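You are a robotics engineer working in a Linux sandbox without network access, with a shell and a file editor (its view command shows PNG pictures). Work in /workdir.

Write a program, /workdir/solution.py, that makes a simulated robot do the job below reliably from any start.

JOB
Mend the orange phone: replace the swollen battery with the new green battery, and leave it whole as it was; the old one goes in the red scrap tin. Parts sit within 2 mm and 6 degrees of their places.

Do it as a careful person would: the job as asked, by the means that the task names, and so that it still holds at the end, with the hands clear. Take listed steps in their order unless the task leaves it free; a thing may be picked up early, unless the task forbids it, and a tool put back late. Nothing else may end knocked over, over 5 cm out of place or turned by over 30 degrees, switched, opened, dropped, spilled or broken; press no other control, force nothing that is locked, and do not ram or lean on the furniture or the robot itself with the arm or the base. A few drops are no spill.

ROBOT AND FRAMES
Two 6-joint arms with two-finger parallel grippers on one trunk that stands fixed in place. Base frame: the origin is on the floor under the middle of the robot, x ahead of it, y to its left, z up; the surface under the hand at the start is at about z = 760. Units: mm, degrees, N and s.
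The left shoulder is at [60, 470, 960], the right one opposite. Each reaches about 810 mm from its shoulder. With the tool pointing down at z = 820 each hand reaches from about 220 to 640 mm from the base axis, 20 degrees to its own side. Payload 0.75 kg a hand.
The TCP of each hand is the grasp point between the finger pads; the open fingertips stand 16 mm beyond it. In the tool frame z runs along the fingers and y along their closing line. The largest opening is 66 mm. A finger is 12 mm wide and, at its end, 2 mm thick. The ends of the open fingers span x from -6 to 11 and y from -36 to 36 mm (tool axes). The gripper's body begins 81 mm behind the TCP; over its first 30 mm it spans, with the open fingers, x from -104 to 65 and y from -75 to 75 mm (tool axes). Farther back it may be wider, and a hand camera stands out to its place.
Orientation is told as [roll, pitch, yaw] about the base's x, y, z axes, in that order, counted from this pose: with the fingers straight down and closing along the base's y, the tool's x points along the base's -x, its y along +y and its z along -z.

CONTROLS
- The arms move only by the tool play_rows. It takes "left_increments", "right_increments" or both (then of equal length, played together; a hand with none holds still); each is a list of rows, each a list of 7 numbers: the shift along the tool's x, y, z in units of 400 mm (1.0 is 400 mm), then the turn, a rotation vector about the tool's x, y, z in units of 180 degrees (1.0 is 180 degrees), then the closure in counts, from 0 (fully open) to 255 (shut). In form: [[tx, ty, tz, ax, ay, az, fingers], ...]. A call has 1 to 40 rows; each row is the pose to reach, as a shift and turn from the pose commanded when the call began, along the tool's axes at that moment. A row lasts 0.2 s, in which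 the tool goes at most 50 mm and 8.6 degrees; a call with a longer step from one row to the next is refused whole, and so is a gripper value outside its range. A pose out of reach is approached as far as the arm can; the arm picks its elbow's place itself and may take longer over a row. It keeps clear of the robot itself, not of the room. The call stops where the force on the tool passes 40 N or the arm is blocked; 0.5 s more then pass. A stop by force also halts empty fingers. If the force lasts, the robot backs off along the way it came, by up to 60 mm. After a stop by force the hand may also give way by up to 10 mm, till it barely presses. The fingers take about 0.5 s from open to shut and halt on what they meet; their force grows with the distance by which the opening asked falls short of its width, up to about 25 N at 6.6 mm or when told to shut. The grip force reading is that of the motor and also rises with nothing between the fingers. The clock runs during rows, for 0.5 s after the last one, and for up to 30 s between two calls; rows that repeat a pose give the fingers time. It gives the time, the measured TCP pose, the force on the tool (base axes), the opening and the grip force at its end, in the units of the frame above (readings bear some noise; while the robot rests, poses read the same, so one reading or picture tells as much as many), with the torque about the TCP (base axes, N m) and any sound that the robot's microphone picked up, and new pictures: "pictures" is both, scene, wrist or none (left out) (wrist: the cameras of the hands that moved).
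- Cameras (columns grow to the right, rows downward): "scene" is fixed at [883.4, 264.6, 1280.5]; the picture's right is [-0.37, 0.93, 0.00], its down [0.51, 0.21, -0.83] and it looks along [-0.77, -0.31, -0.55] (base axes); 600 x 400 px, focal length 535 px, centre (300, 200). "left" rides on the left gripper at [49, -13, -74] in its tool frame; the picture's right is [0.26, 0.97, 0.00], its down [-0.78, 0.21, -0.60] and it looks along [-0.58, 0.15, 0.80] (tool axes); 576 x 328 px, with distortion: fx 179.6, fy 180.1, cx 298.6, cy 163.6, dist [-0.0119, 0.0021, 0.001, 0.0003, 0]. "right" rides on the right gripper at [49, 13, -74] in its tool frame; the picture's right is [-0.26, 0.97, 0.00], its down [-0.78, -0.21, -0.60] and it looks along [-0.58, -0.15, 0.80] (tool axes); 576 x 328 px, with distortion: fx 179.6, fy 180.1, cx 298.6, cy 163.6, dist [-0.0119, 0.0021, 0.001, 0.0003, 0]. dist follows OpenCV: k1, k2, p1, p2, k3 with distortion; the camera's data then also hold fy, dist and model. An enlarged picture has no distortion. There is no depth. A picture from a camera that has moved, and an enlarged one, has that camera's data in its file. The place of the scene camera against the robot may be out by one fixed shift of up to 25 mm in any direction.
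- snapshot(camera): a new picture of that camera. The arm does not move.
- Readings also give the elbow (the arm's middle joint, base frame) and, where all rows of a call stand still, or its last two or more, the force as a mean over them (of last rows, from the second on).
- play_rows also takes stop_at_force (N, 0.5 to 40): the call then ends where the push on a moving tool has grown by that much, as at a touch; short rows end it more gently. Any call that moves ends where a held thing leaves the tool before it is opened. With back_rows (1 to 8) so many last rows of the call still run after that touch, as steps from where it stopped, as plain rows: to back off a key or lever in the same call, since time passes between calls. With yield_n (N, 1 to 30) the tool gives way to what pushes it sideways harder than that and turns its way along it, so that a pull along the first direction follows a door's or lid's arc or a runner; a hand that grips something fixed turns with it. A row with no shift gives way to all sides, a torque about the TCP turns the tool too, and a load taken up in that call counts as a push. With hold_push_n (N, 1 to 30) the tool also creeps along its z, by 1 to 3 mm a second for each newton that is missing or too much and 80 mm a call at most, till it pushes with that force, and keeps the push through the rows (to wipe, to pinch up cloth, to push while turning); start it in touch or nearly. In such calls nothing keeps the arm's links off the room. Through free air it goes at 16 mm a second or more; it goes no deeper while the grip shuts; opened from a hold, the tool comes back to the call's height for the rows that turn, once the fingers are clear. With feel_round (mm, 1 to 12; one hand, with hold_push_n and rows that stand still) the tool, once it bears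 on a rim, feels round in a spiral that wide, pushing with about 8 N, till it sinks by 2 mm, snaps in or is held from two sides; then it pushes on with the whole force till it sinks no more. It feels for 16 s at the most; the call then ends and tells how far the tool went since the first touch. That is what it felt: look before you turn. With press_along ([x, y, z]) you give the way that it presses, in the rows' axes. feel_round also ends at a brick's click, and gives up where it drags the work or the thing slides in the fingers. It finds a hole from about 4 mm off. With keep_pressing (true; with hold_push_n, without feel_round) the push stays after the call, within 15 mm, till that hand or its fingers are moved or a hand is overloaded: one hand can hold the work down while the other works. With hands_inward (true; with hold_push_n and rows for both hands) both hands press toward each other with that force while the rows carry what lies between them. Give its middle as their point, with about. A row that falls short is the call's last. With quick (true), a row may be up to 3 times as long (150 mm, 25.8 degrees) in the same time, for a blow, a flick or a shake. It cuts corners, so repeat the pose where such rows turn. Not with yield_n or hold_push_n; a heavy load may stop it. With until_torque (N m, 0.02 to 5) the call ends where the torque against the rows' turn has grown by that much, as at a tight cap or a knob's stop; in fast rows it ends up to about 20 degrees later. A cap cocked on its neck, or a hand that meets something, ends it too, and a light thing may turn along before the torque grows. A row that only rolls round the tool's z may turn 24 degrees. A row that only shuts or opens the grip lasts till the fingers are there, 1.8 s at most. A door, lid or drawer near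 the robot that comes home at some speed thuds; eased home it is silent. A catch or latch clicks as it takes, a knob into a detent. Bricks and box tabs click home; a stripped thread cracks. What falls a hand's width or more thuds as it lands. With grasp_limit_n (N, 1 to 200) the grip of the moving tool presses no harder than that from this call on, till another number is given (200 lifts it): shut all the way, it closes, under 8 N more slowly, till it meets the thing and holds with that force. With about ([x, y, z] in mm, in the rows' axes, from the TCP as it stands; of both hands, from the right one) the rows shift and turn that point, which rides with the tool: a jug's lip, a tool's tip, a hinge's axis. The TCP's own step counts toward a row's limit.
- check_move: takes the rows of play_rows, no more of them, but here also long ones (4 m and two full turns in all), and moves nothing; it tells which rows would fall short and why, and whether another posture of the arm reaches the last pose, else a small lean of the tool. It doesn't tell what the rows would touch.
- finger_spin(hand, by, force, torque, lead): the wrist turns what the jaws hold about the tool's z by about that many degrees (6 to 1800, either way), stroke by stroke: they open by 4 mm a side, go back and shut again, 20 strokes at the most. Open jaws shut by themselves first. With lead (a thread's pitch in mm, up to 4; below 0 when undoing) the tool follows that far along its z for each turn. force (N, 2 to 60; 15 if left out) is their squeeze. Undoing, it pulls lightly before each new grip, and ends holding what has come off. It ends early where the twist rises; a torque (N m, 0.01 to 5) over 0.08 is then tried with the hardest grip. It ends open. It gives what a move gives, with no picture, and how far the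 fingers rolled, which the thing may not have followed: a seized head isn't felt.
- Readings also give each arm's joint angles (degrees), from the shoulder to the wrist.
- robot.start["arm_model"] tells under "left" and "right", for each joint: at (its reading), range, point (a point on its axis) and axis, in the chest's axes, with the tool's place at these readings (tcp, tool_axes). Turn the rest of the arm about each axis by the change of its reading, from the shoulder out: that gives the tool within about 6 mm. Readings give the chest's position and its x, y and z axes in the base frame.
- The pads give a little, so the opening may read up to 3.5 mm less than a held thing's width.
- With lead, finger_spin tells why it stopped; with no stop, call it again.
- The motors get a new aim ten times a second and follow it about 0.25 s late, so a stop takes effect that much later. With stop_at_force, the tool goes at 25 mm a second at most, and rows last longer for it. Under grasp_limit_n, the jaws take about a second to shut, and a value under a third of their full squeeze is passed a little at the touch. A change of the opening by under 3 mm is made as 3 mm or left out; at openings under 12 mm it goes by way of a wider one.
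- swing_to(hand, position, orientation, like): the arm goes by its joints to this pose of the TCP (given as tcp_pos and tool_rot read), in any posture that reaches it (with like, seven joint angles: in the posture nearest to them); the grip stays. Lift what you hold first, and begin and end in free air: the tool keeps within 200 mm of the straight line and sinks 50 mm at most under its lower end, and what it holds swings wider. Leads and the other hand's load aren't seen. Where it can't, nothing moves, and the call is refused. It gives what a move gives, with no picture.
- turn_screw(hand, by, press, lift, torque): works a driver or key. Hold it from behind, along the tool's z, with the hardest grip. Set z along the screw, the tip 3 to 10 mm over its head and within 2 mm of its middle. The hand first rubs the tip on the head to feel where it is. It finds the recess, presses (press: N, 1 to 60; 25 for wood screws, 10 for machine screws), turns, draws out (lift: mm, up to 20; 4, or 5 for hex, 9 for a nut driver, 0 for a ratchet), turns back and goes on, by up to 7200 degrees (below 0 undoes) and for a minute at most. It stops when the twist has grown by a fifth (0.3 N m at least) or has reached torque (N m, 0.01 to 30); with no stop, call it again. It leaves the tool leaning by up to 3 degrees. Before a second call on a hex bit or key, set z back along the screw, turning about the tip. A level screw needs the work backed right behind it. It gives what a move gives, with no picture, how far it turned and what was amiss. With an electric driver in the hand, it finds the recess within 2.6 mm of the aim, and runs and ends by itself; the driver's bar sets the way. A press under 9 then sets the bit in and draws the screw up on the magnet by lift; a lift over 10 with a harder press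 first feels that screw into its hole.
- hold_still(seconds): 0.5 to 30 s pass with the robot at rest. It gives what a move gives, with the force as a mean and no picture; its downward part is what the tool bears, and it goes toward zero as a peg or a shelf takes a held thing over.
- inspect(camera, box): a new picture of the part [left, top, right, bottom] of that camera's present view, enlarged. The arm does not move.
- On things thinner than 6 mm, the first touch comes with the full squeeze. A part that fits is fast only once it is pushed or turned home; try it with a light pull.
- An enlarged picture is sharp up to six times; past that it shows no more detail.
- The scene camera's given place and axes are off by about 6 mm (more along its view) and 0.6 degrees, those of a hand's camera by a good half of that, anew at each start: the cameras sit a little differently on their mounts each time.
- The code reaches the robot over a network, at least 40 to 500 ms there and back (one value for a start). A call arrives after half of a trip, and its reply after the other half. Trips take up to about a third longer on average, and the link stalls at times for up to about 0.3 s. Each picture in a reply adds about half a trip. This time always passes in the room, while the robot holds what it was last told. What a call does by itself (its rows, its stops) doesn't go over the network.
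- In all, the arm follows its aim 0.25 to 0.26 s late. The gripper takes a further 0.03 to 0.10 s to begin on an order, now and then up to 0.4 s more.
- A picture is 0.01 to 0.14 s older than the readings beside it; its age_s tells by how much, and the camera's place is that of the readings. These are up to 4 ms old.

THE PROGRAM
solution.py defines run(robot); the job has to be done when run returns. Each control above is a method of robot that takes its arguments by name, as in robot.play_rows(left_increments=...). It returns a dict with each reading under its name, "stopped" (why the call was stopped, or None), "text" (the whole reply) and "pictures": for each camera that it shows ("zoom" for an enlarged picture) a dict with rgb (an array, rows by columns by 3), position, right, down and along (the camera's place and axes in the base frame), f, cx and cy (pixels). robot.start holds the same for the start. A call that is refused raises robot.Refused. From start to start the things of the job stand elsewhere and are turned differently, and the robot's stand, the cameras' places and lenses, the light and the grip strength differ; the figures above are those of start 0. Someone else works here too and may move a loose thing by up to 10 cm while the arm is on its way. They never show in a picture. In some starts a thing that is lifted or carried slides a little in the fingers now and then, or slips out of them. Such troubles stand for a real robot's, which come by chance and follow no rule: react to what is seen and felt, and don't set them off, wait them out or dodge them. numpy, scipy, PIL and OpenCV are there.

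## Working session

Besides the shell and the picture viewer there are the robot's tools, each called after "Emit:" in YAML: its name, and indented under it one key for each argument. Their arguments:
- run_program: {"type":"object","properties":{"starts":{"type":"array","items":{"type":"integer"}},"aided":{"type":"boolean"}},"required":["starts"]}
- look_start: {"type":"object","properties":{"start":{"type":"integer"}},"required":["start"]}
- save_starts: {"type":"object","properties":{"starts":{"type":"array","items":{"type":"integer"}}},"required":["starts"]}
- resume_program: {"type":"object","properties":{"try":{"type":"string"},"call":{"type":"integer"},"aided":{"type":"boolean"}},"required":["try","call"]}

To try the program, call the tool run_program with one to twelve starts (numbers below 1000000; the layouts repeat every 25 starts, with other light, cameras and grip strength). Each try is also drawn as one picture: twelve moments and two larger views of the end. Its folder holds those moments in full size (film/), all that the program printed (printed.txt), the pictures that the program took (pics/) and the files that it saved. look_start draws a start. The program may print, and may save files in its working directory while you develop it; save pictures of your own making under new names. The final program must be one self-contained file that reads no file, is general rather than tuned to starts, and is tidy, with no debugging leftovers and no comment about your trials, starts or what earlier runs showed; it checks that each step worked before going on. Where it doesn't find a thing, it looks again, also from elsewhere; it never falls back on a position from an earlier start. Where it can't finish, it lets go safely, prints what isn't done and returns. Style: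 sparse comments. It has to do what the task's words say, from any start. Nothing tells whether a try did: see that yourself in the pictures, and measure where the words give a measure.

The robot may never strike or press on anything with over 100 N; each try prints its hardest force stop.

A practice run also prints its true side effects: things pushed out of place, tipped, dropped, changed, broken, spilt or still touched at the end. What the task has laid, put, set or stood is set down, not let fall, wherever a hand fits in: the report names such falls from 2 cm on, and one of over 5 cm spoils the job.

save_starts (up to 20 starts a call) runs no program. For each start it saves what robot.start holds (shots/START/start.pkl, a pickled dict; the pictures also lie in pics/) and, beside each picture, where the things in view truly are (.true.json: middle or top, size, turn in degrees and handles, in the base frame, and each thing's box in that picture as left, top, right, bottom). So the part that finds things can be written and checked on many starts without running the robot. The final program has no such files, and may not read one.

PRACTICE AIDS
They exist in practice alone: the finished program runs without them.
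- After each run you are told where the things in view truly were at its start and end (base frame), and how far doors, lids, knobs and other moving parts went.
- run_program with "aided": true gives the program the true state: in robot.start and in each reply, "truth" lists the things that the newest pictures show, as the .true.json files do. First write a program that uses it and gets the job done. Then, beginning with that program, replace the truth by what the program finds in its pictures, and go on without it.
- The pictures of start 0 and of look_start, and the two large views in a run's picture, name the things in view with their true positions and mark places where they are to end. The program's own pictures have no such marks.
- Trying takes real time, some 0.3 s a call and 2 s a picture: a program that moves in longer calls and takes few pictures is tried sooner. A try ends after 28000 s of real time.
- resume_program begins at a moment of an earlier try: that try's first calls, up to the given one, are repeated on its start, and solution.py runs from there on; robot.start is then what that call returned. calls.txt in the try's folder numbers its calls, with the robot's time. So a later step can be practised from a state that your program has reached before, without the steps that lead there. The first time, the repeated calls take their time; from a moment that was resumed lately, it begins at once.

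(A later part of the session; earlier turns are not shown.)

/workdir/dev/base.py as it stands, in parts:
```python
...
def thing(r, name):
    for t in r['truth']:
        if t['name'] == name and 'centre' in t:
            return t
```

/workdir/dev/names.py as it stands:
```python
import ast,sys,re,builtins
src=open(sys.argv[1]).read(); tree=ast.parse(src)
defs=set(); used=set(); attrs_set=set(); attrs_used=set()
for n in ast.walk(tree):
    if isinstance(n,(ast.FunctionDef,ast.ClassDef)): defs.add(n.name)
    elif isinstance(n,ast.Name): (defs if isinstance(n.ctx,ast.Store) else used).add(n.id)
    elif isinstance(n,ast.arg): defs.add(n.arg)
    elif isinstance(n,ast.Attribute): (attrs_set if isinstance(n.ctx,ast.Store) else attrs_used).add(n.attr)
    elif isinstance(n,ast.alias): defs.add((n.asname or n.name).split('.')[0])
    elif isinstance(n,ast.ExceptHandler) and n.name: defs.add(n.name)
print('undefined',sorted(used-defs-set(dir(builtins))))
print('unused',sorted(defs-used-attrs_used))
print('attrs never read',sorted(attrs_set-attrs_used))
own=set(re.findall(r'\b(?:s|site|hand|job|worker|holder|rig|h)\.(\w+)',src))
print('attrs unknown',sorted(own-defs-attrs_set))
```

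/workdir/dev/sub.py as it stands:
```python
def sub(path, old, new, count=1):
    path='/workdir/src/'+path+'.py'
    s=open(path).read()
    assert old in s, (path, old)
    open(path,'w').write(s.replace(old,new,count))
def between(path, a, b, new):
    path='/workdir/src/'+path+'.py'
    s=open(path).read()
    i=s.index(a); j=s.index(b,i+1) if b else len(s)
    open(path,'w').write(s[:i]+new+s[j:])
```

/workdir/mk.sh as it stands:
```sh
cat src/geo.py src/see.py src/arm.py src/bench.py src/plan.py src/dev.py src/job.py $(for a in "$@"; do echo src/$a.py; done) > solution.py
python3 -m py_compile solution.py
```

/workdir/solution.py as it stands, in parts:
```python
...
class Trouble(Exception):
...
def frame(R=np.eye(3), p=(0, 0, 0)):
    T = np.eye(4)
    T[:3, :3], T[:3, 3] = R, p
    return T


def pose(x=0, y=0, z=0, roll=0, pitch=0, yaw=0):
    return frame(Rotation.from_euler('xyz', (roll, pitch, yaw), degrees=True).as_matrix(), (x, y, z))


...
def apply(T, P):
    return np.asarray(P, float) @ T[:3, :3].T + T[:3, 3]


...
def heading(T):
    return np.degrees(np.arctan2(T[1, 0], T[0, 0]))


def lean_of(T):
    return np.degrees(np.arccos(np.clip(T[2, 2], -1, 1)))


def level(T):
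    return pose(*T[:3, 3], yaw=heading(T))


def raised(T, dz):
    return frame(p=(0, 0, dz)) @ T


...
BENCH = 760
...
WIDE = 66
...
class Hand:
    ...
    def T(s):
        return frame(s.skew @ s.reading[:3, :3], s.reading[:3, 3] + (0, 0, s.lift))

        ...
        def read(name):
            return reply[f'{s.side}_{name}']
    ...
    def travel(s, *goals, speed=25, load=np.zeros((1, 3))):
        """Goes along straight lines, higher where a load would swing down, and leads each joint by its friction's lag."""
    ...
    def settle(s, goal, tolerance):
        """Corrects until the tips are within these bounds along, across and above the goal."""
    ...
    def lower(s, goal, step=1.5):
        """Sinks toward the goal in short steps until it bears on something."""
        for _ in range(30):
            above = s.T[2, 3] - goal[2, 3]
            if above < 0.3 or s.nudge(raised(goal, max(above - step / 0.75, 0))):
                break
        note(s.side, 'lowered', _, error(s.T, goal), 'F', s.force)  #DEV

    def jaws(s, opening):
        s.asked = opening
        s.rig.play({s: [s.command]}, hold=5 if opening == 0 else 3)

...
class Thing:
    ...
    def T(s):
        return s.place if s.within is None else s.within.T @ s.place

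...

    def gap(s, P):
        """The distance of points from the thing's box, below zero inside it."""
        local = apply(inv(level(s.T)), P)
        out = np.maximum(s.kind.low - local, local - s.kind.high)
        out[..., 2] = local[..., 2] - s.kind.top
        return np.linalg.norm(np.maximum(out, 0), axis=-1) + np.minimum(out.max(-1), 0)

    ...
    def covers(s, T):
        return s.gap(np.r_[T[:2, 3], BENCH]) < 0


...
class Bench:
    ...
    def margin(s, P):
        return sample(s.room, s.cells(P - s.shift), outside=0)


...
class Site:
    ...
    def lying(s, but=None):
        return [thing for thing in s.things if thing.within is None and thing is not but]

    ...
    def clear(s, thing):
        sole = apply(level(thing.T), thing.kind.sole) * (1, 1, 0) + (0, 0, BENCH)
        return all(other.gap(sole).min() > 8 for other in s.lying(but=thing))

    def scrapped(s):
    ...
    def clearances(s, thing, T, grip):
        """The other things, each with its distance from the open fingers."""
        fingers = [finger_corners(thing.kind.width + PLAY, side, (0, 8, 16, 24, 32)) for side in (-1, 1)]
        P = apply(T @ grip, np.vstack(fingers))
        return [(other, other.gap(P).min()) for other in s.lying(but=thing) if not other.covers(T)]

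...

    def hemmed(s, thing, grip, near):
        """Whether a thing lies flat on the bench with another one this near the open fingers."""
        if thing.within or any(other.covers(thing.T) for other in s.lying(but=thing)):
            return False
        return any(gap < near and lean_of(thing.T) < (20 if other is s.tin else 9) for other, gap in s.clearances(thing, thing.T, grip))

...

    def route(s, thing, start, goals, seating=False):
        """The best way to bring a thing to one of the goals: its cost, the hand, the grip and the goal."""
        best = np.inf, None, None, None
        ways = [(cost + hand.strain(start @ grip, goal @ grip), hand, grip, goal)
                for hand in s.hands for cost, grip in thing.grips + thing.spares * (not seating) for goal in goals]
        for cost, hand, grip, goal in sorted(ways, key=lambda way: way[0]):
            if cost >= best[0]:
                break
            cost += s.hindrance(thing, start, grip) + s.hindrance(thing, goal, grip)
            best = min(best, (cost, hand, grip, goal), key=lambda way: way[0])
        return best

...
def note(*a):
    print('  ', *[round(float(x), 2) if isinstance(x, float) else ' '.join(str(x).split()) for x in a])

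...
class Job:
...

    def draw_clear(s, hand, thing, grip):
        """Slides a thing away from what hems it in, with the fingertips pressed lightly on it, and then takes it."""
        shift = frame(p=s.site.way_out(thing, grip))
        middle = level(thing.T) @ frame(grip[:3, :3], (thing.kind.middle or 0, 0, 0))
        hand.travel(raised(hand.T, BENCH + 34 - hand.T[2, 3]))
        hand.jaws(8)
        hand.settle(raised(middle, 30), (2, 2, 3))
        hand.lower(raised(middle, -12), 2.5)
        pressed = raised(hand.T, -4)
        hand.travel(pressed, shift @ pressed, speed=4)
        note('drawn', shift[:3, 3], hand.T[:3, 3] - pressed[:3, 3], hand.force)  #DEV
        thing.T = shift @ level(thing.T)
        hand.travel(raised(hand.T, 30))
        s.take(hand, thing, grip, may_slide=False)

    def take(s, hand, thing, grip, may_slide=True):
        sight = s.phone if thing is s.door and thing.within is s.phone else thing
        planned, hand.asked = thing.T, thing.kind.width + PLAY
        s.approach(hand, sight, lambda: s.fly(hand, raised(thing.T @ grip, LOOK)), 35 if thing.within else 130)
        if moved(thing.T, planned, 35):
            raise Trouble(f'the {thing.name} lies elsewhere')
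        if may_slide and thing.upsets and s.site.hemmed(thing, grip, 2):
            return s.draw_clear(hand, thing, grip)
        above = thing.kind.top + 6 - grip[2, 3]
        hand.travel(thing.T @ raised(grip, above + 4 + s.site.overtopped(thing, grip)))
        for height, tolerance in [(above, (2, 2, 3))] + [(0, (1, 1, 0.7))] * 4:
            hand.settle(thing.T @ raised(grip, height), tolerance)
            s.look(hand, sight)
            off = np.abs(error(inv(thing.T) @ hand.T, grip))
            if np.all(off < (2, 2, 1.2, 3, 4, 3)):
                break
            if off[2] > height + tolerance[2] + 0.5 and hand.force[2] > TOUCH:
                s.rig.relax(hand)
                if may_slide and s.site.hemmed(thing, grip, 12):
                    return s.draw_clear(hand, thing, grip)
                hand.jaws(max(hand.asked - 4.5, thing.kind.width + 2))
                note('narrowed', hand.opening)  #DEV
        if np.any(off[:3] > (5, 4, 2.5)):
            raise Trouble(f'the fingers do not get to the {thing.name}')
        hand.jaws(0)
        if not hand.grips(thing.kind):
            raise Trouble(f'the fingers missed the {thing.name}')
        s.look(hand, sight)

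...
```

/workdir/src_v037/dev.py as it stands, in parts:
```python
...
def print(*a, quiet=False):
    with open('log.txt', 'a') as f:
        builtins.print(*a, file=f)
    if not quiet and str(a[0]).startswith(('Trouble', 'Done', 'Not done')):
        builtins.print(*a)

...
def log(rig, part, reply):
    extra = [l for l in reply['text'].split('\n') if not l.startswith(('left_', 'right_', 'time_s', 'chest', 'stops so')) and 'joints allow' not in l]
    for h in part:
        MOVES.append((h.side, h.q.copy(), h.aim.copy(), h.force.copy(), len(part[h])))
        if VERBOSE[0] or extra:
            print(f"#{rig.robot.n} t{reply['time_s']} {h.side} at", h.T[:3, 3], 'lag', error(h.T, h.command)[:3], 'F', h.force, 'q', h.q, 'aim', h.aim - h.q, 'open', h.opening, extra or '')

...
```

Emit:
run_program:
  starts: [131,135,136,137]
  aided: true

```text
start 131: the program ran to its end; ended at 1042 s after 648 calls; force stops 0; side effects: scrap tray was pushed out of place; picture: runs/055_start131/film.png
truly, at the start (base frame, mm): orange phone middle [345.0, 34.0, 767.0], turned -99.0 degrees; new green battery middle [451.0, -84.0, 779.0], turned -80.0 degrees; orange battery door middle [330.0, 36.0, 772.0], turned -99.0 degrees; red scrap tin top [417.0, 211.0, 764.0], turned 151.0 degrees; red scrap tin middle [417.0, 211.0, 771.0], turned 151.0 degrees; battery rest middle [451.0, -84.0, 768.0], turned -80.0 degrees; scrap circuit board middle [607.0, 267.0, 765.0], turned -87.0 degrees; scrap tray middle [610.0, 210.0, 775.0], turned -87.0 degrees; scrap circuit board middle [610.0, 211.0, 765.0], turned -87.0 degrees; star screwdriver middle [612.0, -102.0, 765.0], turned 1.0 degrees; cross-head screwdriver middle [612.0, -130.0, 765.0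], turned -2.0 degrees; flat screwdriver middle [612.0, -74.0, 765.0], turned 4.0 degrees; cleaning brush middle [620.0, -195.0, 768.0], turned 0.0 degrees; plastic pry tool middle [610.0, -35.0, 762.0], turned 2.0 degrees; kitchen scale tare button middle [764.0, 145.0, 779.0], slid to -0.0 (shut 0.0, open 2.0); small steel dish middle [650.0, -275.0, 774.0], turned -90.0 degrees
truly, at the end (base frame, mm): orange phone middle [363.0, 32.0, 767.0], turned -170.0 degrees; new green battery middle [451.0, -84.0, 779.0], turned -80.0 degrees; orange battery door middle [456.0, 55.0, 762.0], turned -171.0 degrees; swollen battery middle [553.0, 235.0, 784.0], turned -31.0 degrees; red scrap tin top [553.0, 236.0, 781.0], turned -178.0 degrees; red scrap tin middle [550.0, 236.0, 788.0], turned -178.0 degrees; battery rest middle [451.0, -84.0, 768.0], turned -80.0 degrees; cleaning brush middle [620.0, -195.0, 768.0], turned 0.0 degrees; cross-head screwdriver middle [612.0, -130.0, 765.0], turned -2.0 degrees; black test lead plug middle [595.0, -474.0, 797.0], turned -90.0 degrees; star screwdriver middle [612.0, -102.0, 765.0], turned 1.0 degrees; small steel dish middle [650.0, -275.0, 774.0], turned -90.0 degrees; flat screwdriver middle [612.0, -74.0, 765.0], turned 4.0 degrees; scrap circuit board middle [661.0, 250.0, 765.0], turned -88.0 degrees; scrap tray middle [664.0, 193.0, 775.0], turned -88.0 degrees; scrap circuit board middle [663.0, 194.0, 765.0], turned -88.0 degrees
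truly, parts that move: kitchen scale tare button slides from 0 (shut) to 2 (open) mm: -0 at the start, -0 to -0 on the way, -0 at the end; multimeter dial turns from 0 (shut) to 100 (open) degrees: 0 at the start, 0 to 0 on the way, 0 at the end; loudspeaker drawer slides from 0 (shut) to 100 (open) mm: 0 at the start, 0 to 0 on the way, 0 at the end
Trouble: injected drop of the swollen battery
Trouble: the tin is not where it was
Trouble: the tin is not where it was
Trouble: the fingers do not get to the swollen battery
Trouble: the fingers do not get to the swollen battery
Trouble: the swollen battery lies elsewhere
Trouble: the tin is not where it was
Trouble: the tin is not where it was
Trouble: the tin is not where it was
Trouble: the tin is not where it was
Trouble: the tin is not where it was
Trouble: the tin is not where it was
Not done: put the swollen battery in the tin, fit the new battery, refit the door, put the phone back

start 135: the program ran to its end; ended at 638 s after 529 calls; force stops 0; side effects: none; picture: runs/055_start135/film.png
truly, at the start (base frame, mm): orange phone middle [422.0, 70.0, 767.0], turned -136.0 degrees; new green battery middle [393.0, -68.0, 779.0], turned -70.0 degrees; orange battery door middle [411.0, 81.0, 772.0], turned -136.0 degrees; red scrap tin top [433.0, 219.0, 764.0], turned -81.0 degrees; red scrap tin middle [433.0, 219.0, 771.0], turned -81.0 degrees; battery rest middle [393.0, -68.0, 768.0], turned -70.0 degrees; scrap tray middle [610.0, 210.0, 775.0], turned -87.0 degrees; scrap circuit board middle [610.0, 211.0, 765.0], turned -87.0 degrees; scrap circuit board middle [607.0, 267.0, 765.0], turned -87.0 degrees; flat screwdriver middle [612.0, -74.0, 765.0], turned 4.0 degrees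; star screwdriver middle [612.0, -102.0, 765.0], turned 1.0 degrees; scrap circuit board middle [613.0, 155.0, 765.0], turned -87.0 degrees; cross-head screwdriver middle [612.0, -130.0, 765.0], turned -2.0 degrees; plastic pry tool middle [610.0, -35.0, 762.0], turned 2.0 degrees; cleaning brush middle [620.0, -195.0, 768.0], turned 0.0 degrees; small steel dish middle [650.0, -275.0, 774.0], turned -90.0 degrees
truly, at the end (base frame, mm): orange phone middle [420.0, 68.0, 767.0], turned -137.0 degrees; orange battery door middle [409.0, 79.0, 772.0], turned -136.0 degrees; swollen battery middle [443.0, 210.0, 767.0], turned -170.0 degrees; red scrap tin top [442.0, 211.0, 764.0], turned -80.0 degrees; red scrap tin middle [442.0, 211.0, 771.0], turned -80.0 degrees; battery rest middle [393.0, -68.0, 768.0], turned -70.0 degrees; scrap tray middle [610.0, 210.0, 775.0], turned -87.0 degrees; scrap circuit board middle [607.0, 267.0, 765.0], turned -87.0 degrees; scrap circuit board middle [610.0, 211.0, 765.0], turned -87.0 degrees; scrap circuit board middle [613.0, 155.0, 765.0], turned -87.0 degrees; cleaning brush middle [620.0, -195.0, 768.0], turned 0.0 degrees; cross-head screwdriver middle [612.0, -130.0, 765.0], turned -2.0 degrees; black test lead plug middle [595.0, -474.0, 797.0], turned -90.0 degrees; star screwdriver middle [612.0, -102.0, 765.0], turned 1.0 degrees; small steel dish middle [650.0, -275.0, 774.0], turned -90.0 degrees; red test lead plug middle [595.0, -506.0, 797.0], turned -90.0 degrees
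truly, parts that move: kitchen scale tare button slides from 0 (shut) to 2 (open) mm: -0 at the start, -0 to -0 on the way, -0 at the end; multimeter dial turns from 0 (shut) to 100 (open) degrees: 0 at the start, 0 to 0 on the way, 0 at the end
Trouble: injected drop of the swollen battery
Trouble: the fingers do not get to the swollen battery
Trouble: injected drop of the new battery
Trouble: injected drop of the door
Done.

start 136: the program ran to its end; ended at 1375 s after 893 calls; force stops 0; side effects: none; picture: runs/055_start136/film.png
truly, at the start (base frame, mm): orange phone middle [343.0, 28.0, 767.0], turned -81.0 degrees; new green battery middle [438.0, -91.0, 779.0], turned -102.0 degrees; orange battery door middle [328.0, 25.0, 772.0], turned -81.0 degrees; red scrap tin top [387.0, 179.0, 764.0], turned -176.0 degrees; red scrap tin middle [387.0, 179.0, 771.0], turned -176.0 degrees; battery rest middle [438.0, -91.0, 768.0], turned -102.0 degrees; scrap tray middle [610.0, 210.0, 775.0], turned -87.0 degrees; scrap circuit board middle [610.0, 211.0, 765.0], turned -87.0 degrees; scrap circuit board middle [613.0, 155.0, 765.0], turned -87.0 degrees; scrap circuit board middle [607.0, 267.0, 765.0], turned -87.0 degrees; flat screwdriver middle [612.0, -74.0, 765.0], turned 4.0 degrees; star screwdriver middle [612.0, -102.0, 765.0], turned 1.0 degrees; cross-head screwdriver middle [612.0, -130.0, 765.0], turned -2.0 degrees; plastic pry tool middle [610.0, -35.0, 762.0], turned 2.0 degrees; cleaning brush middle [620.0, -195.0, 768.0], turned 0.0 degrees
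truly, at the end (base frame, mm): orange phone middle [345.0, 26.0, 767.0], turned -82.0 degrees; orange battery door middle [330.0, 24.0, 772.0], turned -82.0 degrees; swollen battery middle [450.0, 202.0, 767.0], turned -145.0 degrees; red scrap tin top [451.0, 201.0, 764.0], turned -145.0 degrees; red scrap tin middle [451.0, 201.0, 771.0], turned -145.0 degrees; battery rest middle [438.0, -91.0, 768.0], turned -102.0 degrees; scrap circuit board middle [607.0, 267.0, 765.0], turned -87.0 degrees; cleaning brush middle [620.0, -195.0, 768.0], turned 0.0 degrees; scrap tray middle [610.0, 210.0, 775.0], turned -87.0 degrees; scrap circuit board middle [610.0, 211.0, 765.0], turned -87.0 degrees; cross-head screwdriver middle [612.0, -130.0, 765.0], turned -2.0 degrees; star screwdriver middle [612.0, -102.0, 765.0], turned 1.0 degrees; black test lead plug middle [595.0, -474.0, 797.0], turned -90.0 degrees; scrap circuit board middle [613.0, 155.0, 765.0], turned -87.0 degrees; small steel dish middle [650.0, -275.0, 774.0], turned -90.0 degrees; flat screwdriver middle [612.0, -74.0, 765.0], turned 4.0 degrees
truly, parts that move: multimeter dial turns from 0 (shut) to 100 (open) degrees: 0 at the start, 0 to 0 on the way, 0 at the end; kitchen scale tare button slides from 0 (shut) to 2 (open) mm: -0 at the start, -0 to -0 on the way, -0 at the end
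Trouble: injected drop of the swollen battery
Trouble: the tin does not stay put
Trouble: the fingers do not get to the swollen battery
Trouble: the fingers do not get to the swollen battery
Trouble: the fingers do not get to the swollen battery
Trouble: the tin does not stay put
Trouble: injected drop of the new battery
Trouble: the left hand cannot reach there
Trouble: the new battery was not heard to snap in
Trouble: injected drop of the door
Done.

start 137: the program ran to its end; ended at 789 s after 549 calls; force stops 0; side effects: none; picture: runs/055_start137/film.png
truly, at the start (base frame, mm): orange phone middle [419.0, 60.0, 767.0], turned -68.0 degrees; new green battery middle [393.0, -43.0, 779.0], turned -67.0 degrees; orange battery door middle [405.0, 54.0, 772.0], turned -68.0 degrees; red scrap tin top [410.0, 190.0, 764.0], turned 164.0 degrees; battery rest middle [393.0, -43.0, 768.0], turned -67.0 degrees; red scrap tin middle [410.0, 190.0, 771.0], turned 164.0 degrees; scrap circuit board middle [607.0, 267.0, 765.0], turned -87.0 degrees; scrap tray middle [610.0, 210.0, 775.0], turned -87.0 degrees; scrap circuit board middle [610.0, 211.0, 765.0], turned -87.0 degrees; flat screwdriver middle [612.0, -74.0, 765.0], turned 4.0 degrees; star screwdriver middle [612.0, -102.0, 765.0], turned 1.0 degrees; cross-head screwdriver middle [612.0, -130.0, 765.0], turned -2.0 degrees; plastic pry tool middle [610.0, -35.0, 762.0], turned 2.0 degrees; cleaning brush middle [620.0, -195.0, 768.0], turned 0.0 degrees
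truly, at the end (base frame, mm): orange phone middle [419.0, 58.0, 767.0], turned -68.0 degrees; orange battery door middle [404.0, 53.0, 772.0], turned -68.0 degrees; swollen battery middle [465.0, 163.0, 767.0], turned 132.0 degrees; red scrap tin top [463.0, 160.0, 764.0], turned 161.0 degrees; red scrap tin middle [463.0, 160.0, 771.0], turned 161.0 degrees; battery rest middle [393.0, -43.0, 768.0], turned -67.0 degrees; scrap circuit board middle [609.0, 266.0, 765.0], turned -86.0 degrees; scrap tray middle [613.0, 210.0, 775.0], turned -86.0 degrees; cleaning brush middle [620.0, -195.0, 768.0], turned 0.0 degrees; scrap circuit board middle [613.0, 211.0, 765.0], turned -86.0 degrees; cross-head screwdriver middle [612.0, -130.0, 765.0], turned -2.0 degrees; black test lead plug middle [595.0, -474.0, 797.0], turned -90.0 degrees; scrap circuit board middle [617.0, 155.0, 765.0], turned -86.0 degrees; star screwdriver middle [612.0, -102.0, 765.0], turned 1.0 degrees; small steel dish middle [650.0, -275.0, 774.0], turned -90.0 degrees; red test lead plug middle [595.0, -506.0, 797.0], turned -90.0 degrees
truly, parts that move: multimeter dial turns from 0 (shut) to 100 (open) degrees: 0 at the start, 0 to 0 on the way, 0 at the end; kitchen scale tare button slides from 0 (shut) to 2 (open) mm: -0 at the start, -0 to -0 on the way, -0 at the end
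Trouble: injected drop of the swollen battery
Trouble: found no way to the tin
Trouble: the fingers do not get to the swollen battery
Trouble: the fingers do not get to the swollen battery
Trouble: the swollen battery is not where it was
Trouble: stopped in row 1 (right hand): the held thing left the tool; the commanded pose is now the measured one
Trouble: injected drop of the door
Done.
```

```bash
cd /workdir && for n in 131 136 137; do echo == $n; awk '/DROPPED/{p=1} p' runs/055_start$n/log.txt | grep -v "at call\|injected\|scrapped" | cut -c1-150 | head -17; done
```

```text
== 131
DROPPED swollen battery 2.197250737044992
   truth: phone [363, 32, 767] y-80 t0 | new [451, -84, 779] y10 t0 | door [456, 55, 762] y-81 t0 | old [346, 237, 763] y239 t0
   #143 scene phone MOVED to [357.7 29.7 756.9 0.5 -0.5 -79.9] from [380.7 30.4 758.7 0.5 -0. -84.7] 0
   #145 left wide old at [ 341.7 234.1 752.2 -0.1 0. -119.3] tip [-5.3 5.3 71.5 0.4 10.1 1.6] [[0.71, 0.86]]
   #146 left zoom old at [ 341.5 234.5 753. -1.7 -0.9 -119.5] tip [-3.9 3.6 70.9 2.1 11. 2. ] 0.96
   fetch swollen battery left [ 0. 0. 2.5 0. 10. 0. ] 3.0
   #149 left wide old at [ 342.3 234.5 752.8 -0.2 -0.2 -119.5] tip [-0.4 0.5 49.4 -1.7 9.5 -0.3] [[0.75, 0.86]]
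   #150 left zoom old at [ 342.2 234.8 753.4 -1.1 -0.5 -119.4] tip [-0. -0.1 48.8 -0.7 9.7 -0.3] 0.96
   left settled 1 [-1.4 -0.9 1.5] [ 0.2 0.8 -0. ] F [ 0.3 -1.1 2. ]
   left lowered 7 [ 1.1 0.6 19.3 -0.1 -0.3 -0.1] F [-5.1 4.5 15.8]
   drawn [-20. 10. 0.] [-15.8 9. 5.3] [ 1.6 -2.1 -1.5]
   #165 left wide old at [ 342.4 235.6 753. -0.2 -0. -119. ] tip [ 0.7 -21.1 48.6 0.4 10.2 -0.2] [[0.93, 0.9], [0.74, 0.58]]
   #166 left zoom old at [ 342.2 235.4 751.6 -3.5 -4.8 -119.8] tip [ 4.8 -23.9 48.5 3.8 14.9 1.5] 0.93
   left settled 2 [-1.1 0.1 -1.4] [0.1 0.1 0.2] F [1.1 0.1 2.3]
   #170 left zoom old at [ 343.2 234.6 753.8 -0.1 0.9 -118.9] tip [-2.3 -0.4 7.6 -3.5 4.4 -1.3] 0.97
   left settled 0 [-1.2 0.8 3.2] [-3.2 5.8 -0.8] F [-2.9 2.1 16.4]
   #172 left zoom old at [ 342.4 235.8 753.4 -0.7 -0.3 -119.1] tip [-0.4 2. 6.1 -0.5 9.8 0.1] 0.96
== 136
DROPPED swollen battery 1.3057399769440332
   truth: phone [341, 6, 767] y-86 t0 | new [438, -91, 779] y-12 t0 | door [432, 48, 762] y-86 t0 | old [313, 178, 763] y-84 t0
   #173 left wide old at [316.3 175.9 758.3 0.2 -0.1 -88.2] tip [ 1.4 -5.6 64.5 0.2 10.3 -2.4] [[1.02, 0.94]]
   #174 left zoom old at [316.1 176.2 760. -0.6 -1.5 -88. ] tip [ 3.2 -6.3 62.7 0.9 11.7 -2.5] 0.99
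   fetch swollen battery left [ 0. 0. 2.5 0. 10. 0. ] 3.0
   #177 left wide old at [315.7 176.6 758.9 -0.3 -0.1 -88.1] tip [ 0.9 0.8 49.4 0.1 8.9 -0.2] [[0.99, 0.96], [0.8, 0.42]]
   #178 left zoom old at [315.5 176.9 759.9 -1.8 -0.7 -88.3] tip [ 1.6 -0.3 48.4 1.6 9.4 0.2] 0.97
   left settled 1 [0.4 1.5 0.3] [-0.4 -0.1 -0.1] F [ 0.8 -0.8 0.6]
   left lowered 8 [ 0.9 0.7 19.1 0.2 -0.1 0.3] F [-3.6 5.8 11.4]
   drawn [-30. 0. 0.] [-25.7 -2.3 4.1] [ 2. -3.6 -1.6]
   #194 left wide old at [316.3 170.8 754.2 -0.1 0. -88. ] tip [ -6.4 -29.3 53.2 0.5 9.8 -0.1] [[0.88, 0.81]]
   #195 left zoom old at [314.7 171.4 758.3 -7. 0.6 -87.9] tip [ -6.3 -33.4 45.4 7.4 9.2 0.9] 0.85
   left settled 2 [-0.2 0.6 -0.4] [-0. 0.2 -0.2] F [ 0.4 -1.5 0.7]
   #199 left zoom old at [313.5 175.2 759.5 -0.3 -1.4 -88. ] tip [ 4. 3. 9.4 -7. 11.9 -1.3] 0.98
   left settled 2 [1.7 0.3 3.4] [-0.2 -0.1 -0.1] F [-0.6 -0.7 7.6]
   #203 left zoom old at [313.5 174.1 760.2 -1.9 -1.9 -88.3] tip [ 0.6 0.2 5.3 1.8 10.2 0.5] 0.96
   narrowed 40.7
== 137
DROPPED swollen battery 1.9428644989038057
   truth: phone [320, 63, 767] y266 t0 | new [393, -43, 779] y23 t0 | door [412, 76, 762] y267 t0 | old [342, 220, 763] y255 t0
   #141 left wide old at [ 346.8 224.8 760.1 0.1 -0.5 -102.3] tip [ 8.4 -2.8 61.3 0.2 10.9 -1.5] [[0.88, 0.92]]
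   #142 left zoom old at [ 346.6 225. 761.6 0.8 0.8 -102.7] tip [ 7.2 -1.7 60. -0.5 9.6 -1.2] 0.97
   fetch swollen battery left [ 0. 0. 2.5 0. 10. 0. ] 3.0
   #145 left wide old at [ 346.8 224. 759.5 0.1 -0.3 -102.6] tip [-2.6 0.3 49. 1.1 11.5 -0. ] [[0.88, 0.93]]
   #146 left zoom old at [ 346.8 224.2 761. 2. 1.6 -102.7] tip [-4. 1.9 47.4 -0.9 9.5 -0.2] 0.94
   left settled 1 [-1.5 -0.8 -0.3] [ 0.6 -0.3 0.1] F [-1.4 1.7 1. ]
   left lowered 8 [ 0.9 -1.1 19.4 -0.1 -0.4 -0.2] F [-0.8 1.1 10.5]
   drawn [-30. 10. 0.] [-25.7 8.7 4.2] [ 2.6 -2.4 -1.3]
   #162 left wide old at [ 342.8 226.4 759.9 -0.3 -0.3 -103.3] tip [ -0.5 -25.4 49.7 0.7 10.7 0.4] [[0.99, 0.99]]
   #163 left zoom old at [ 342.5 226.7 760.4 -0.8 -3.1 -103.9] tip [ 2.3 -25.5 48.9 1.3 13.4 1.1] 0.98
   left settled 2 [-0.1 -0.1 0.4] [ 0.1 0. -0.3] F [ 1. -0.6 2.1]
   #167 left zoom old at [ 339. 224.8 760.7 1.6 2.5 -103.1] tip [-3.8 3.4 11. -2.5 4.5 -1.4] 1.0
   left settled 0 [-4.5 2.9 4.6] [-4.7 3.7 -1.1] F [-3.8 5.3 14.2]
   #169 left zoom old at [ 339.8 225.1 761.2 2. 1.5 -103. ] tip [-4.1 2.4 6.3 -0.8 9.7 0.1] 0.99
   narrowed 40.6
```

```bash
cd /workdir && python3 - <<'EOF'
exec(open('/workdir/dev/sub.py').read())
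between('job', '    def draw_clear(s, hand, thing, grip):', '    def take(', '''    def draw_clear(s, hand, thing, grip):
        """Slides a thing away from what hems it in, under one fingertip as the jaws close, and then takes it."""
        shift = s.site.way_out(thing)
        opening = min(2 * abs(shift) + thing.kind.width / 2 + 4, WIDE)
        beside = level(thing.T) @ frame(grip[:3, :3], (thing.kind.middle or 0, np.sign(shift) * opening / 2, 0))
        hand.travel(thing.T @ raised(grip, 34))
        hand.jaws(opening)
        hand.travel(raised(beside, 32))
        hand.settle(raised(beside, 26), (2, 2, 3))
        hand.lower(raised(beside, -12), 2.5)
        hand.jaws(opening - 2 * abs(shift))
        note('drawn', shift, hand.force)  #DEV
        thing.T = level(thing.T) @ pose(0, shift)
        hand.travel(raised(hand.T, 30))
        s.take(hand, thing, grip, may_slide=False)

''')
sub('job', '''        if may_slide and thing.upsets and s.site.hemmed(thing, grip, 2):
            return s.draw_clear(hand, thing, grip)
''', '''        close = s.site.hemming(thing, grip, 2) if thing.upsets else []
        if close and may_slide:
            return s.draw_clear(hand, thing, grip)
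        if s.tin in close:
            raise Trouble(f'the {thing.name} lies too close to the tin')
''')
sub('job', 's.site.hemmed(thing, grip, 12)', 's.site.hemming(thing, grip, 12)')
between('plan', '    def hemmed(s, thing, grip, near):', '    def route(', '''    def hemming(s, thing, grip, near):
        """The other things this near the open fingers, if the thing lies flat on the bench beside them."""
        if thing.within or any(other.covers(thing.T) for other in s.lying(but=thing)):
            return []
        return [other for other, gap in s.clearances(thing, thing.T, grip)
                if gap < near and lean_of(thing.T) < (20 if other is s.tin else 9)]

    def way_out(s, thing):
        """The shift to its left that gives a thing the most room."""
        def room(shift):
            sole = thing.footprint(thing.T @ pose(0, shift))
            return min(s.bench.margin(sole).min() + 8, *(other.gap(sole).min() for other in s.lying(but=thing)))

        return max((-12, 12, -20, 20), key=room)

''')
sub('plan', '''        sole = apply(level(thing.T), thing.kind.sole) * (1, 1, 0) + (0, 0, BENCH)
        return all(other.gap(sole).min() > 8 for other in s.lying(but=thing))
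''', '''        return all(other.gap(thing.footprint(thing.T)).min() > 8 for other in s.lying(but=thing))
''')
sub('bench', '    def gap(s, P):', '''    def footprint(s, T):
        return apply(pose(*T[:2, 3], BENCH, yaw=heading(T)), s.kind.sole)

    def gap(s, P):''')
EOF
sh mk.sh x11 && python3 dev/names.py solution.py | head -1
```

```text
undefined []
```

Emit:
run_program:
  starts: [131,136,137]
  aided: true

```text
start 131: the program ran to its end; ended at 737 s after 485 calls; force stops 0; side effects: none; picture: runs/056_start131/film.png
truly, at the start (base frame, mm): orange phone middle [345.0, 34.0, 767.0], turned -99.0 degrees; new green battery middle [451.0, -84.0, 779.0], turned -80.0 degrees; orange battery door middle [330.0, 36.0, 772.0], turned -99.0 degrees; red scrap tin top [417.0, 211.0, 764.0], turned 151.0 degrees; red scrap tin middle [417.0, 211.0, 771.0], turned 151.0 degrees; battery rest middle [451.0, -84.0, 768.0], turned -80.0 degrees; scrap circuit board middle [607.0, 267.0, 765.0], turned -87.0 degrees; scrap tray middle [610.0, 210.0, 775.0], turned -87.0 degrees; scrap circuit board middle [610.0, 211.0, 765.0], turned -87.0 degrees; star screwdriver middle [612.0, -102.0, 765.0], turned 1.0 degrees; cross-head screwdriver middle [612.0, -130.0, 765.0], turned -2.0 degrees; flat screwdriver middle [612.0, -74.0, 765.0], turned 4.0 degrees; cleaning brush middle [620.0, -195.0, 768.0], turned 0.0 degrees; plastic pry tool middle [610.0, -35.0, 762.0], turned 2.0 degrees; kitchen scale tare button middle [764.0, 145.0, 779.0], slid to -0.0 (shut 0.0, open 2.0); small steel dish middle [650.0, -275.0, 774.0], turned -90.0 degrees
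truly, at the end (base frame, mm): orange phone middle [346.0, 34.0, 767.0], turned -100.0 degrees; orange battery door middle [331.0, 37.0, 772.0], turned -100.0 degrees; swollen battery middle [417.0, 212.0, 767.0], turned -179.0 degrees; red scrap tin top [417.0, 211.0, 764.0], turned 151.0 degrees; red scrap tin middle [417.0, 211.0, 771.0], turned 151.0 degrees; battery rest middle [451.0, -84.0, 768.0], turned -80.0 degrees; scrap tray middle [610.0, 210.0, 775.0], turned -87.0 degrees; scrap circuit board middle [607.0, 267.0, 765.0], turned -87.0 degrees; scrap circuit board middle [613.0, 155.0, 765.0], turned -87.0 degrees; cleaning brush middle [620.0, -195.0, 768.0], turned 0.0 degrees; cross-head screwdriver middle [612.0, -130.0, 765.0], turned -2.0 degrees; black test lead plug middle [595.0, -474.0, 797.0], turned -90.0 degrees; star screwdriver middle [612.0, -102.0, 765.0], turned 1.0 degrees; small steel dish middle [650.0, -275.0, 774.0], turned -90.0 degrees; flat screwdriver middle [612.0, -74.0, 765.0], turned 4.0 degrees; black test lead middle [660.0, -382.0, 765.0]
truly, parts that move: kitchen scale tare button slides from 0 (shut) to 2 (open) mm: -0 at the start, -0 to -0 on the way, -0 at the end; multimeter dial turns from 0 (shut) to 100 (open) degrees: 0 at the start, 0 to 0 on the way, 0 at the end
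Trouble: injected drop of the swollen battery
Trouble: the swollen battery lies too close to the tin
Trouble: injected drop of the new battery
Trouble: injected drop of the door
Done.

start 136: the program ran to its end; ended at 718 s after 447 calls; force stops 0; side effects: none; picture: runs/056_start136/film.png
truly, at the start (base frame, mm): orange phone middle [343.0, 28.0, 767.0], turned -81.0 degrees; new green battery middle [438.0, -91.0, 779.0], turned -102.0 degrees; orange battery door middle [328.0, 25.0, 772.0], turned -81.0 degrees; red scrap tin top [387.0, 179.0, 764.0], turned -176.0 degrees; red scrap tin middle [387.0, 179.0, 771.0], turned -176.0 degrees; battery rest middle [438.0, -91.0, 768.0], turned -102.0 degrees; scrap tray middle [610.0, 210.0, 775.0], turned -87.0 degrees; scrap circuit board middle [610.0, 211.0, 765.0], turned -87.0 degrees; scrap circuit board middle [613.0, 155.0, 765.0], turned -87.0 degrees; scrap circuit board middle [607.0, 267.0, 765.0], turned -87.0 degrees; flat screwdriver middle [612.0, -74.0, 765.0], turned 4.0 degrees; star screwdriver middle [612.0, -102.0, 765.0], turned 1.0 degrees; cross-head screwdriver middle [612.0, -130.0, 765.0], turned -2.0 degrees; plastic pry tool middle [610.0, -35.0, 762.0], turned 2.0 degrees; cleaning brush middle [620.0, -195.0, 768.0], turned 0.0 degrees
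truly, at the end (base frame, mm): orange phone middle [344.0, 26.0, 767.0], turned -82.0 degrees; orange battery door middle [329.0, 24.0, 772.0], turned -81.0 degrees; swollen battery middle [389.0, 186.0, 767.0], turned 152.0 degrees; red scrap tin top [388.0, 187.0, 764.0], turned -177.0 degrees; red scrap tin middle [388.0, 187.0, 771.0], turned -177.0 degrees; battery rest middle [438.0, -91.0, 768.0], turned -102.0 degrees; scrap circuit board middle [607.0, 267.0, 765.0], turned -87.0 degrees; scrap tray middle [610.0, 210.0, 775.0], turned -87.0 degrees; scrap circuit board middle [610.0, 211.0, 765.0], turned -87.0 degrees; cleaning brush middle [620.0, -195.0, 768.0], turned 0.0 degrees; cross-head screwdriver middle [612.0, -130.0, 765.0], turned -2.0 degrees; star screwdriver middle [612.0, -102.0, 765.0], turned 1.0 degrees; scrap circuit board middle [613.0, 155.0, 765.0], turned -87.0 degrees; black test lead plug middle [595.0, -474.0, 797.0], turned -90.0 degrees; small steel dish middle [650.0, -275.0, 774.0], turned -90.0 degrees; flat screwdriver middle [612.0, -74.0, 765.0], turned 4.0 degrees
truly, parts that move: multimeter dial turns from 0 (shut) to 100 (open) degrees: 0 at the start, 0 to 0 on the way, 0 at the end
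Trouble: injected drop of the swollen battery
Trouble: injected drop of the new battery
Trouble: injected drop of the door
Done.

start 137: the program ran to its end; ended at 559 s after 389 calls; force stops 0; side effects: none; picture: runs/056_start137/film.png
truly, at the start (base frame, mm): orange phone middle [419.0, 60.0, 767.0], turned -68.0 degrees; new green battery middle [393.0, -43.0, 779.0], turned -67.0 degrees; orange battery door middle [405.0, 54.0, 772.0], turned -68.0 degrees; red scrap tin top [410.0, 190.0, 764.0], turned 164.0 degrees; battery rest middle [393.0, -43.0, 768.0], turned -67.0 degrees; red scrap tin middle [410.0, 190.0, 771.0], turned 164.0 degrees; scrap circuit board middle [607.0, 267.0, 765.0], turned -87.0 degrees; scrap tray middle [610.0, 210.0, 775.0], turned -87.0 degrees; scrap circuit board middle [610.0, 211.0, 765.0], turned -87.0 degrees; flat screwdriver middle [612.0, -74.0, 765.0], turned 4.0 degrees; star screwdriver middle [612.0, -102.0, 765.0], turned 1.0 degrees; cross-head screwdriver middle [612.0, -130.0, 765.0], turned -2.0 degrees; plastic pry tool middle [610.0, -35.0, 762.0], turned 2.0 degrees; cleaning brush middle [620.0, -195.0, 768.0], turned 0.0 degrees
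truly, at the end (base frame, mm): orange phone middle [420.0, 60.0, 767.0], turned -69.0 degrees; orange battery door middle [406.0, 55.0, 772.0], turned -68.0 degrees; swollen battery middle [411.0, 192.0, 767.0], turned -166.0 degrees; red scrap tin top [411.0, 189.0, 764.0], turned 164.0 degrees; red scrap tin middle [411.0, 189.0, 771.0], turned 164.0 degrees; battery rest middle [393.0, -43.0, 768.0], turned -67.0 degrees; scrap circuit board middle [607.0, 267.0, 765.0], turned -87.0 degrees; scrap tray middle [610.0, 210.0, 775.0], turned -87.0 degrees; scrap circuit board middle [610.0, 211.0, 765.0], turned -87.0 degrees; cleaning brush middle [620.0, -195.0, 768.0], turned 0.0 degrees; cross-head screwdriver middle [612.0, -130.0, 765.0], turned -2.0 degrees; black test lead plug middle [595.0, -474.0, 797.0], turned -90.0 degrees; scrap circuit board middle [613.0, 155.0, 765.0], turned -87.0 degrees; star screwdriver middle [612.0, -102.0, 765.0], turned 1.0 degrees; small steel dish middle [650.0, -275.0, 774.0], turned -90.0 degrees; red test lead plug middle [595.0, -506.0, 797.0], turned -90.0 degrees
truly, parts that move: multimeter dial turns from 0 (shut) to 100 (open) degrees: 0 at the start, 0 to 0 on the way, 0 at the end; kitchen scale tare button slides from 0 (shut) to 2 (open) mm: -0 at the start, -0 to -0 on the way, -0 at the end
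Trouble: injected drop of the swollen battery
Trouble: the swollen battery lies too close to the tin
Trouble: injected drop of the door
Done.
```

```bash
cd /workdir && cp -r src src_v056; cat > dev/slides.py <<'EOF'
import sys,glob,re
for f in sorted(glob.glob(f'/workdir/runs/{sys.argv[1]}_*/log.txt')):
    L=open(f).read().split('\n'); print(f.split('/')[-2])
    for i,l in enumerate(L):
        if l.startswith('   drawn'):
            a=next(x for x in L[i::-1] if ' zoom ' in x); b=next((x for x in L[i:] if ' zoom ' in x),'')
            g=lambda x:(x.split(' zoom ')[1].split('tip')[0] if x else '')
            print('  ',l.strip(),'|',g(a),'->',g(b))
        elif l.startswith(('   narrowed','Trouble')): print('  ',l.strip()[:90])
EOF
python3 dev/slides.py 056
```

```text
056_start131
   Trouble: injected drop of the swollen battery
   drawn -20 [-1.1 1.1 10.9] | old at [ 344.1 238.7 753.2 -0.9 -0.9 -119.3]  -> old at [ 332.1 245. 753. -1.4 -1.5 -119.5] 
   Trouble: the swollen battery lies too close to the tin
   Trouble: injected drop of the new battery
   drawn -12 [1. 0.9 6.6] | new at [296.5 22.2 754.2 -1.2 -0.3 -76.7]  -> new at [290.2 17.7 750.7 -2.3 -5.6 -76.8] 
   Trouble: injected drop of the door
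   drawn 20 [-3.9 2.9 6.9] | door at [398.7 18.4 758.3 -1.4 -0.1 -80.6]  -> door at [415.3 13.3 758.3 -0.9 -0.2 -80.5] 
056_start136
   Trouble: injected drop of the swollen battery
   drawn 12 [-0.5 1.5 9.8] | old at [392.2 113.1 761.2 -1.5 -0.9 179.8]  -> old at [394.3 101.6 761.4 -1.6 -0.8 179.1] 
   Trouble: injected drop of the new battery
   drawn -20 [0.8 1.3 7.5] | new at [297.8 16.6 757.5 -0.7 -3.1 -90.4]  -> new at [287.5 13.2 758.1 0. -1.8 -90. ] 
   Trouble: injected drop of the door
   drawn 20 [-2.2 1.8 3.7] | door at [399.9 -2.9 757.6 -0.6 0.6 -91.5]  -> door at [415.1 -6.6 757.5 -0. 0.4 -90.3] 
056_start137
   Trouble: injected drop of the swollen battery
   drawn -20 [ 1.7 -0.5 10.1] | old at [ 347. 220.3 761.4 2.1 1. -102.2]  -> old at [ 332.4 224.2 761.1 2.4 1.6 -102.7] 
   Trouble: the swollen battery lies too close to the tin
   drawn -20 [ 0.8 0.2 13.6] | old at [ 330.9 223.3 759.8 2.2 2.7 -102.6]  -> old at [ 317. 227.8 759.7 2. 3. -102.2] 
   Trouble: injected drop of the door
   drawn 20 [-3.9 2.6 10.3] | door at [368.9 46.7 760.3 0.3 0.6 -90.7]  -> door at [385.5 42.4 760.2 1.2 0.5 -90.2] 
```

```bash
cd /workdir && sh mk.sh x8
```

```text
(no output)
```

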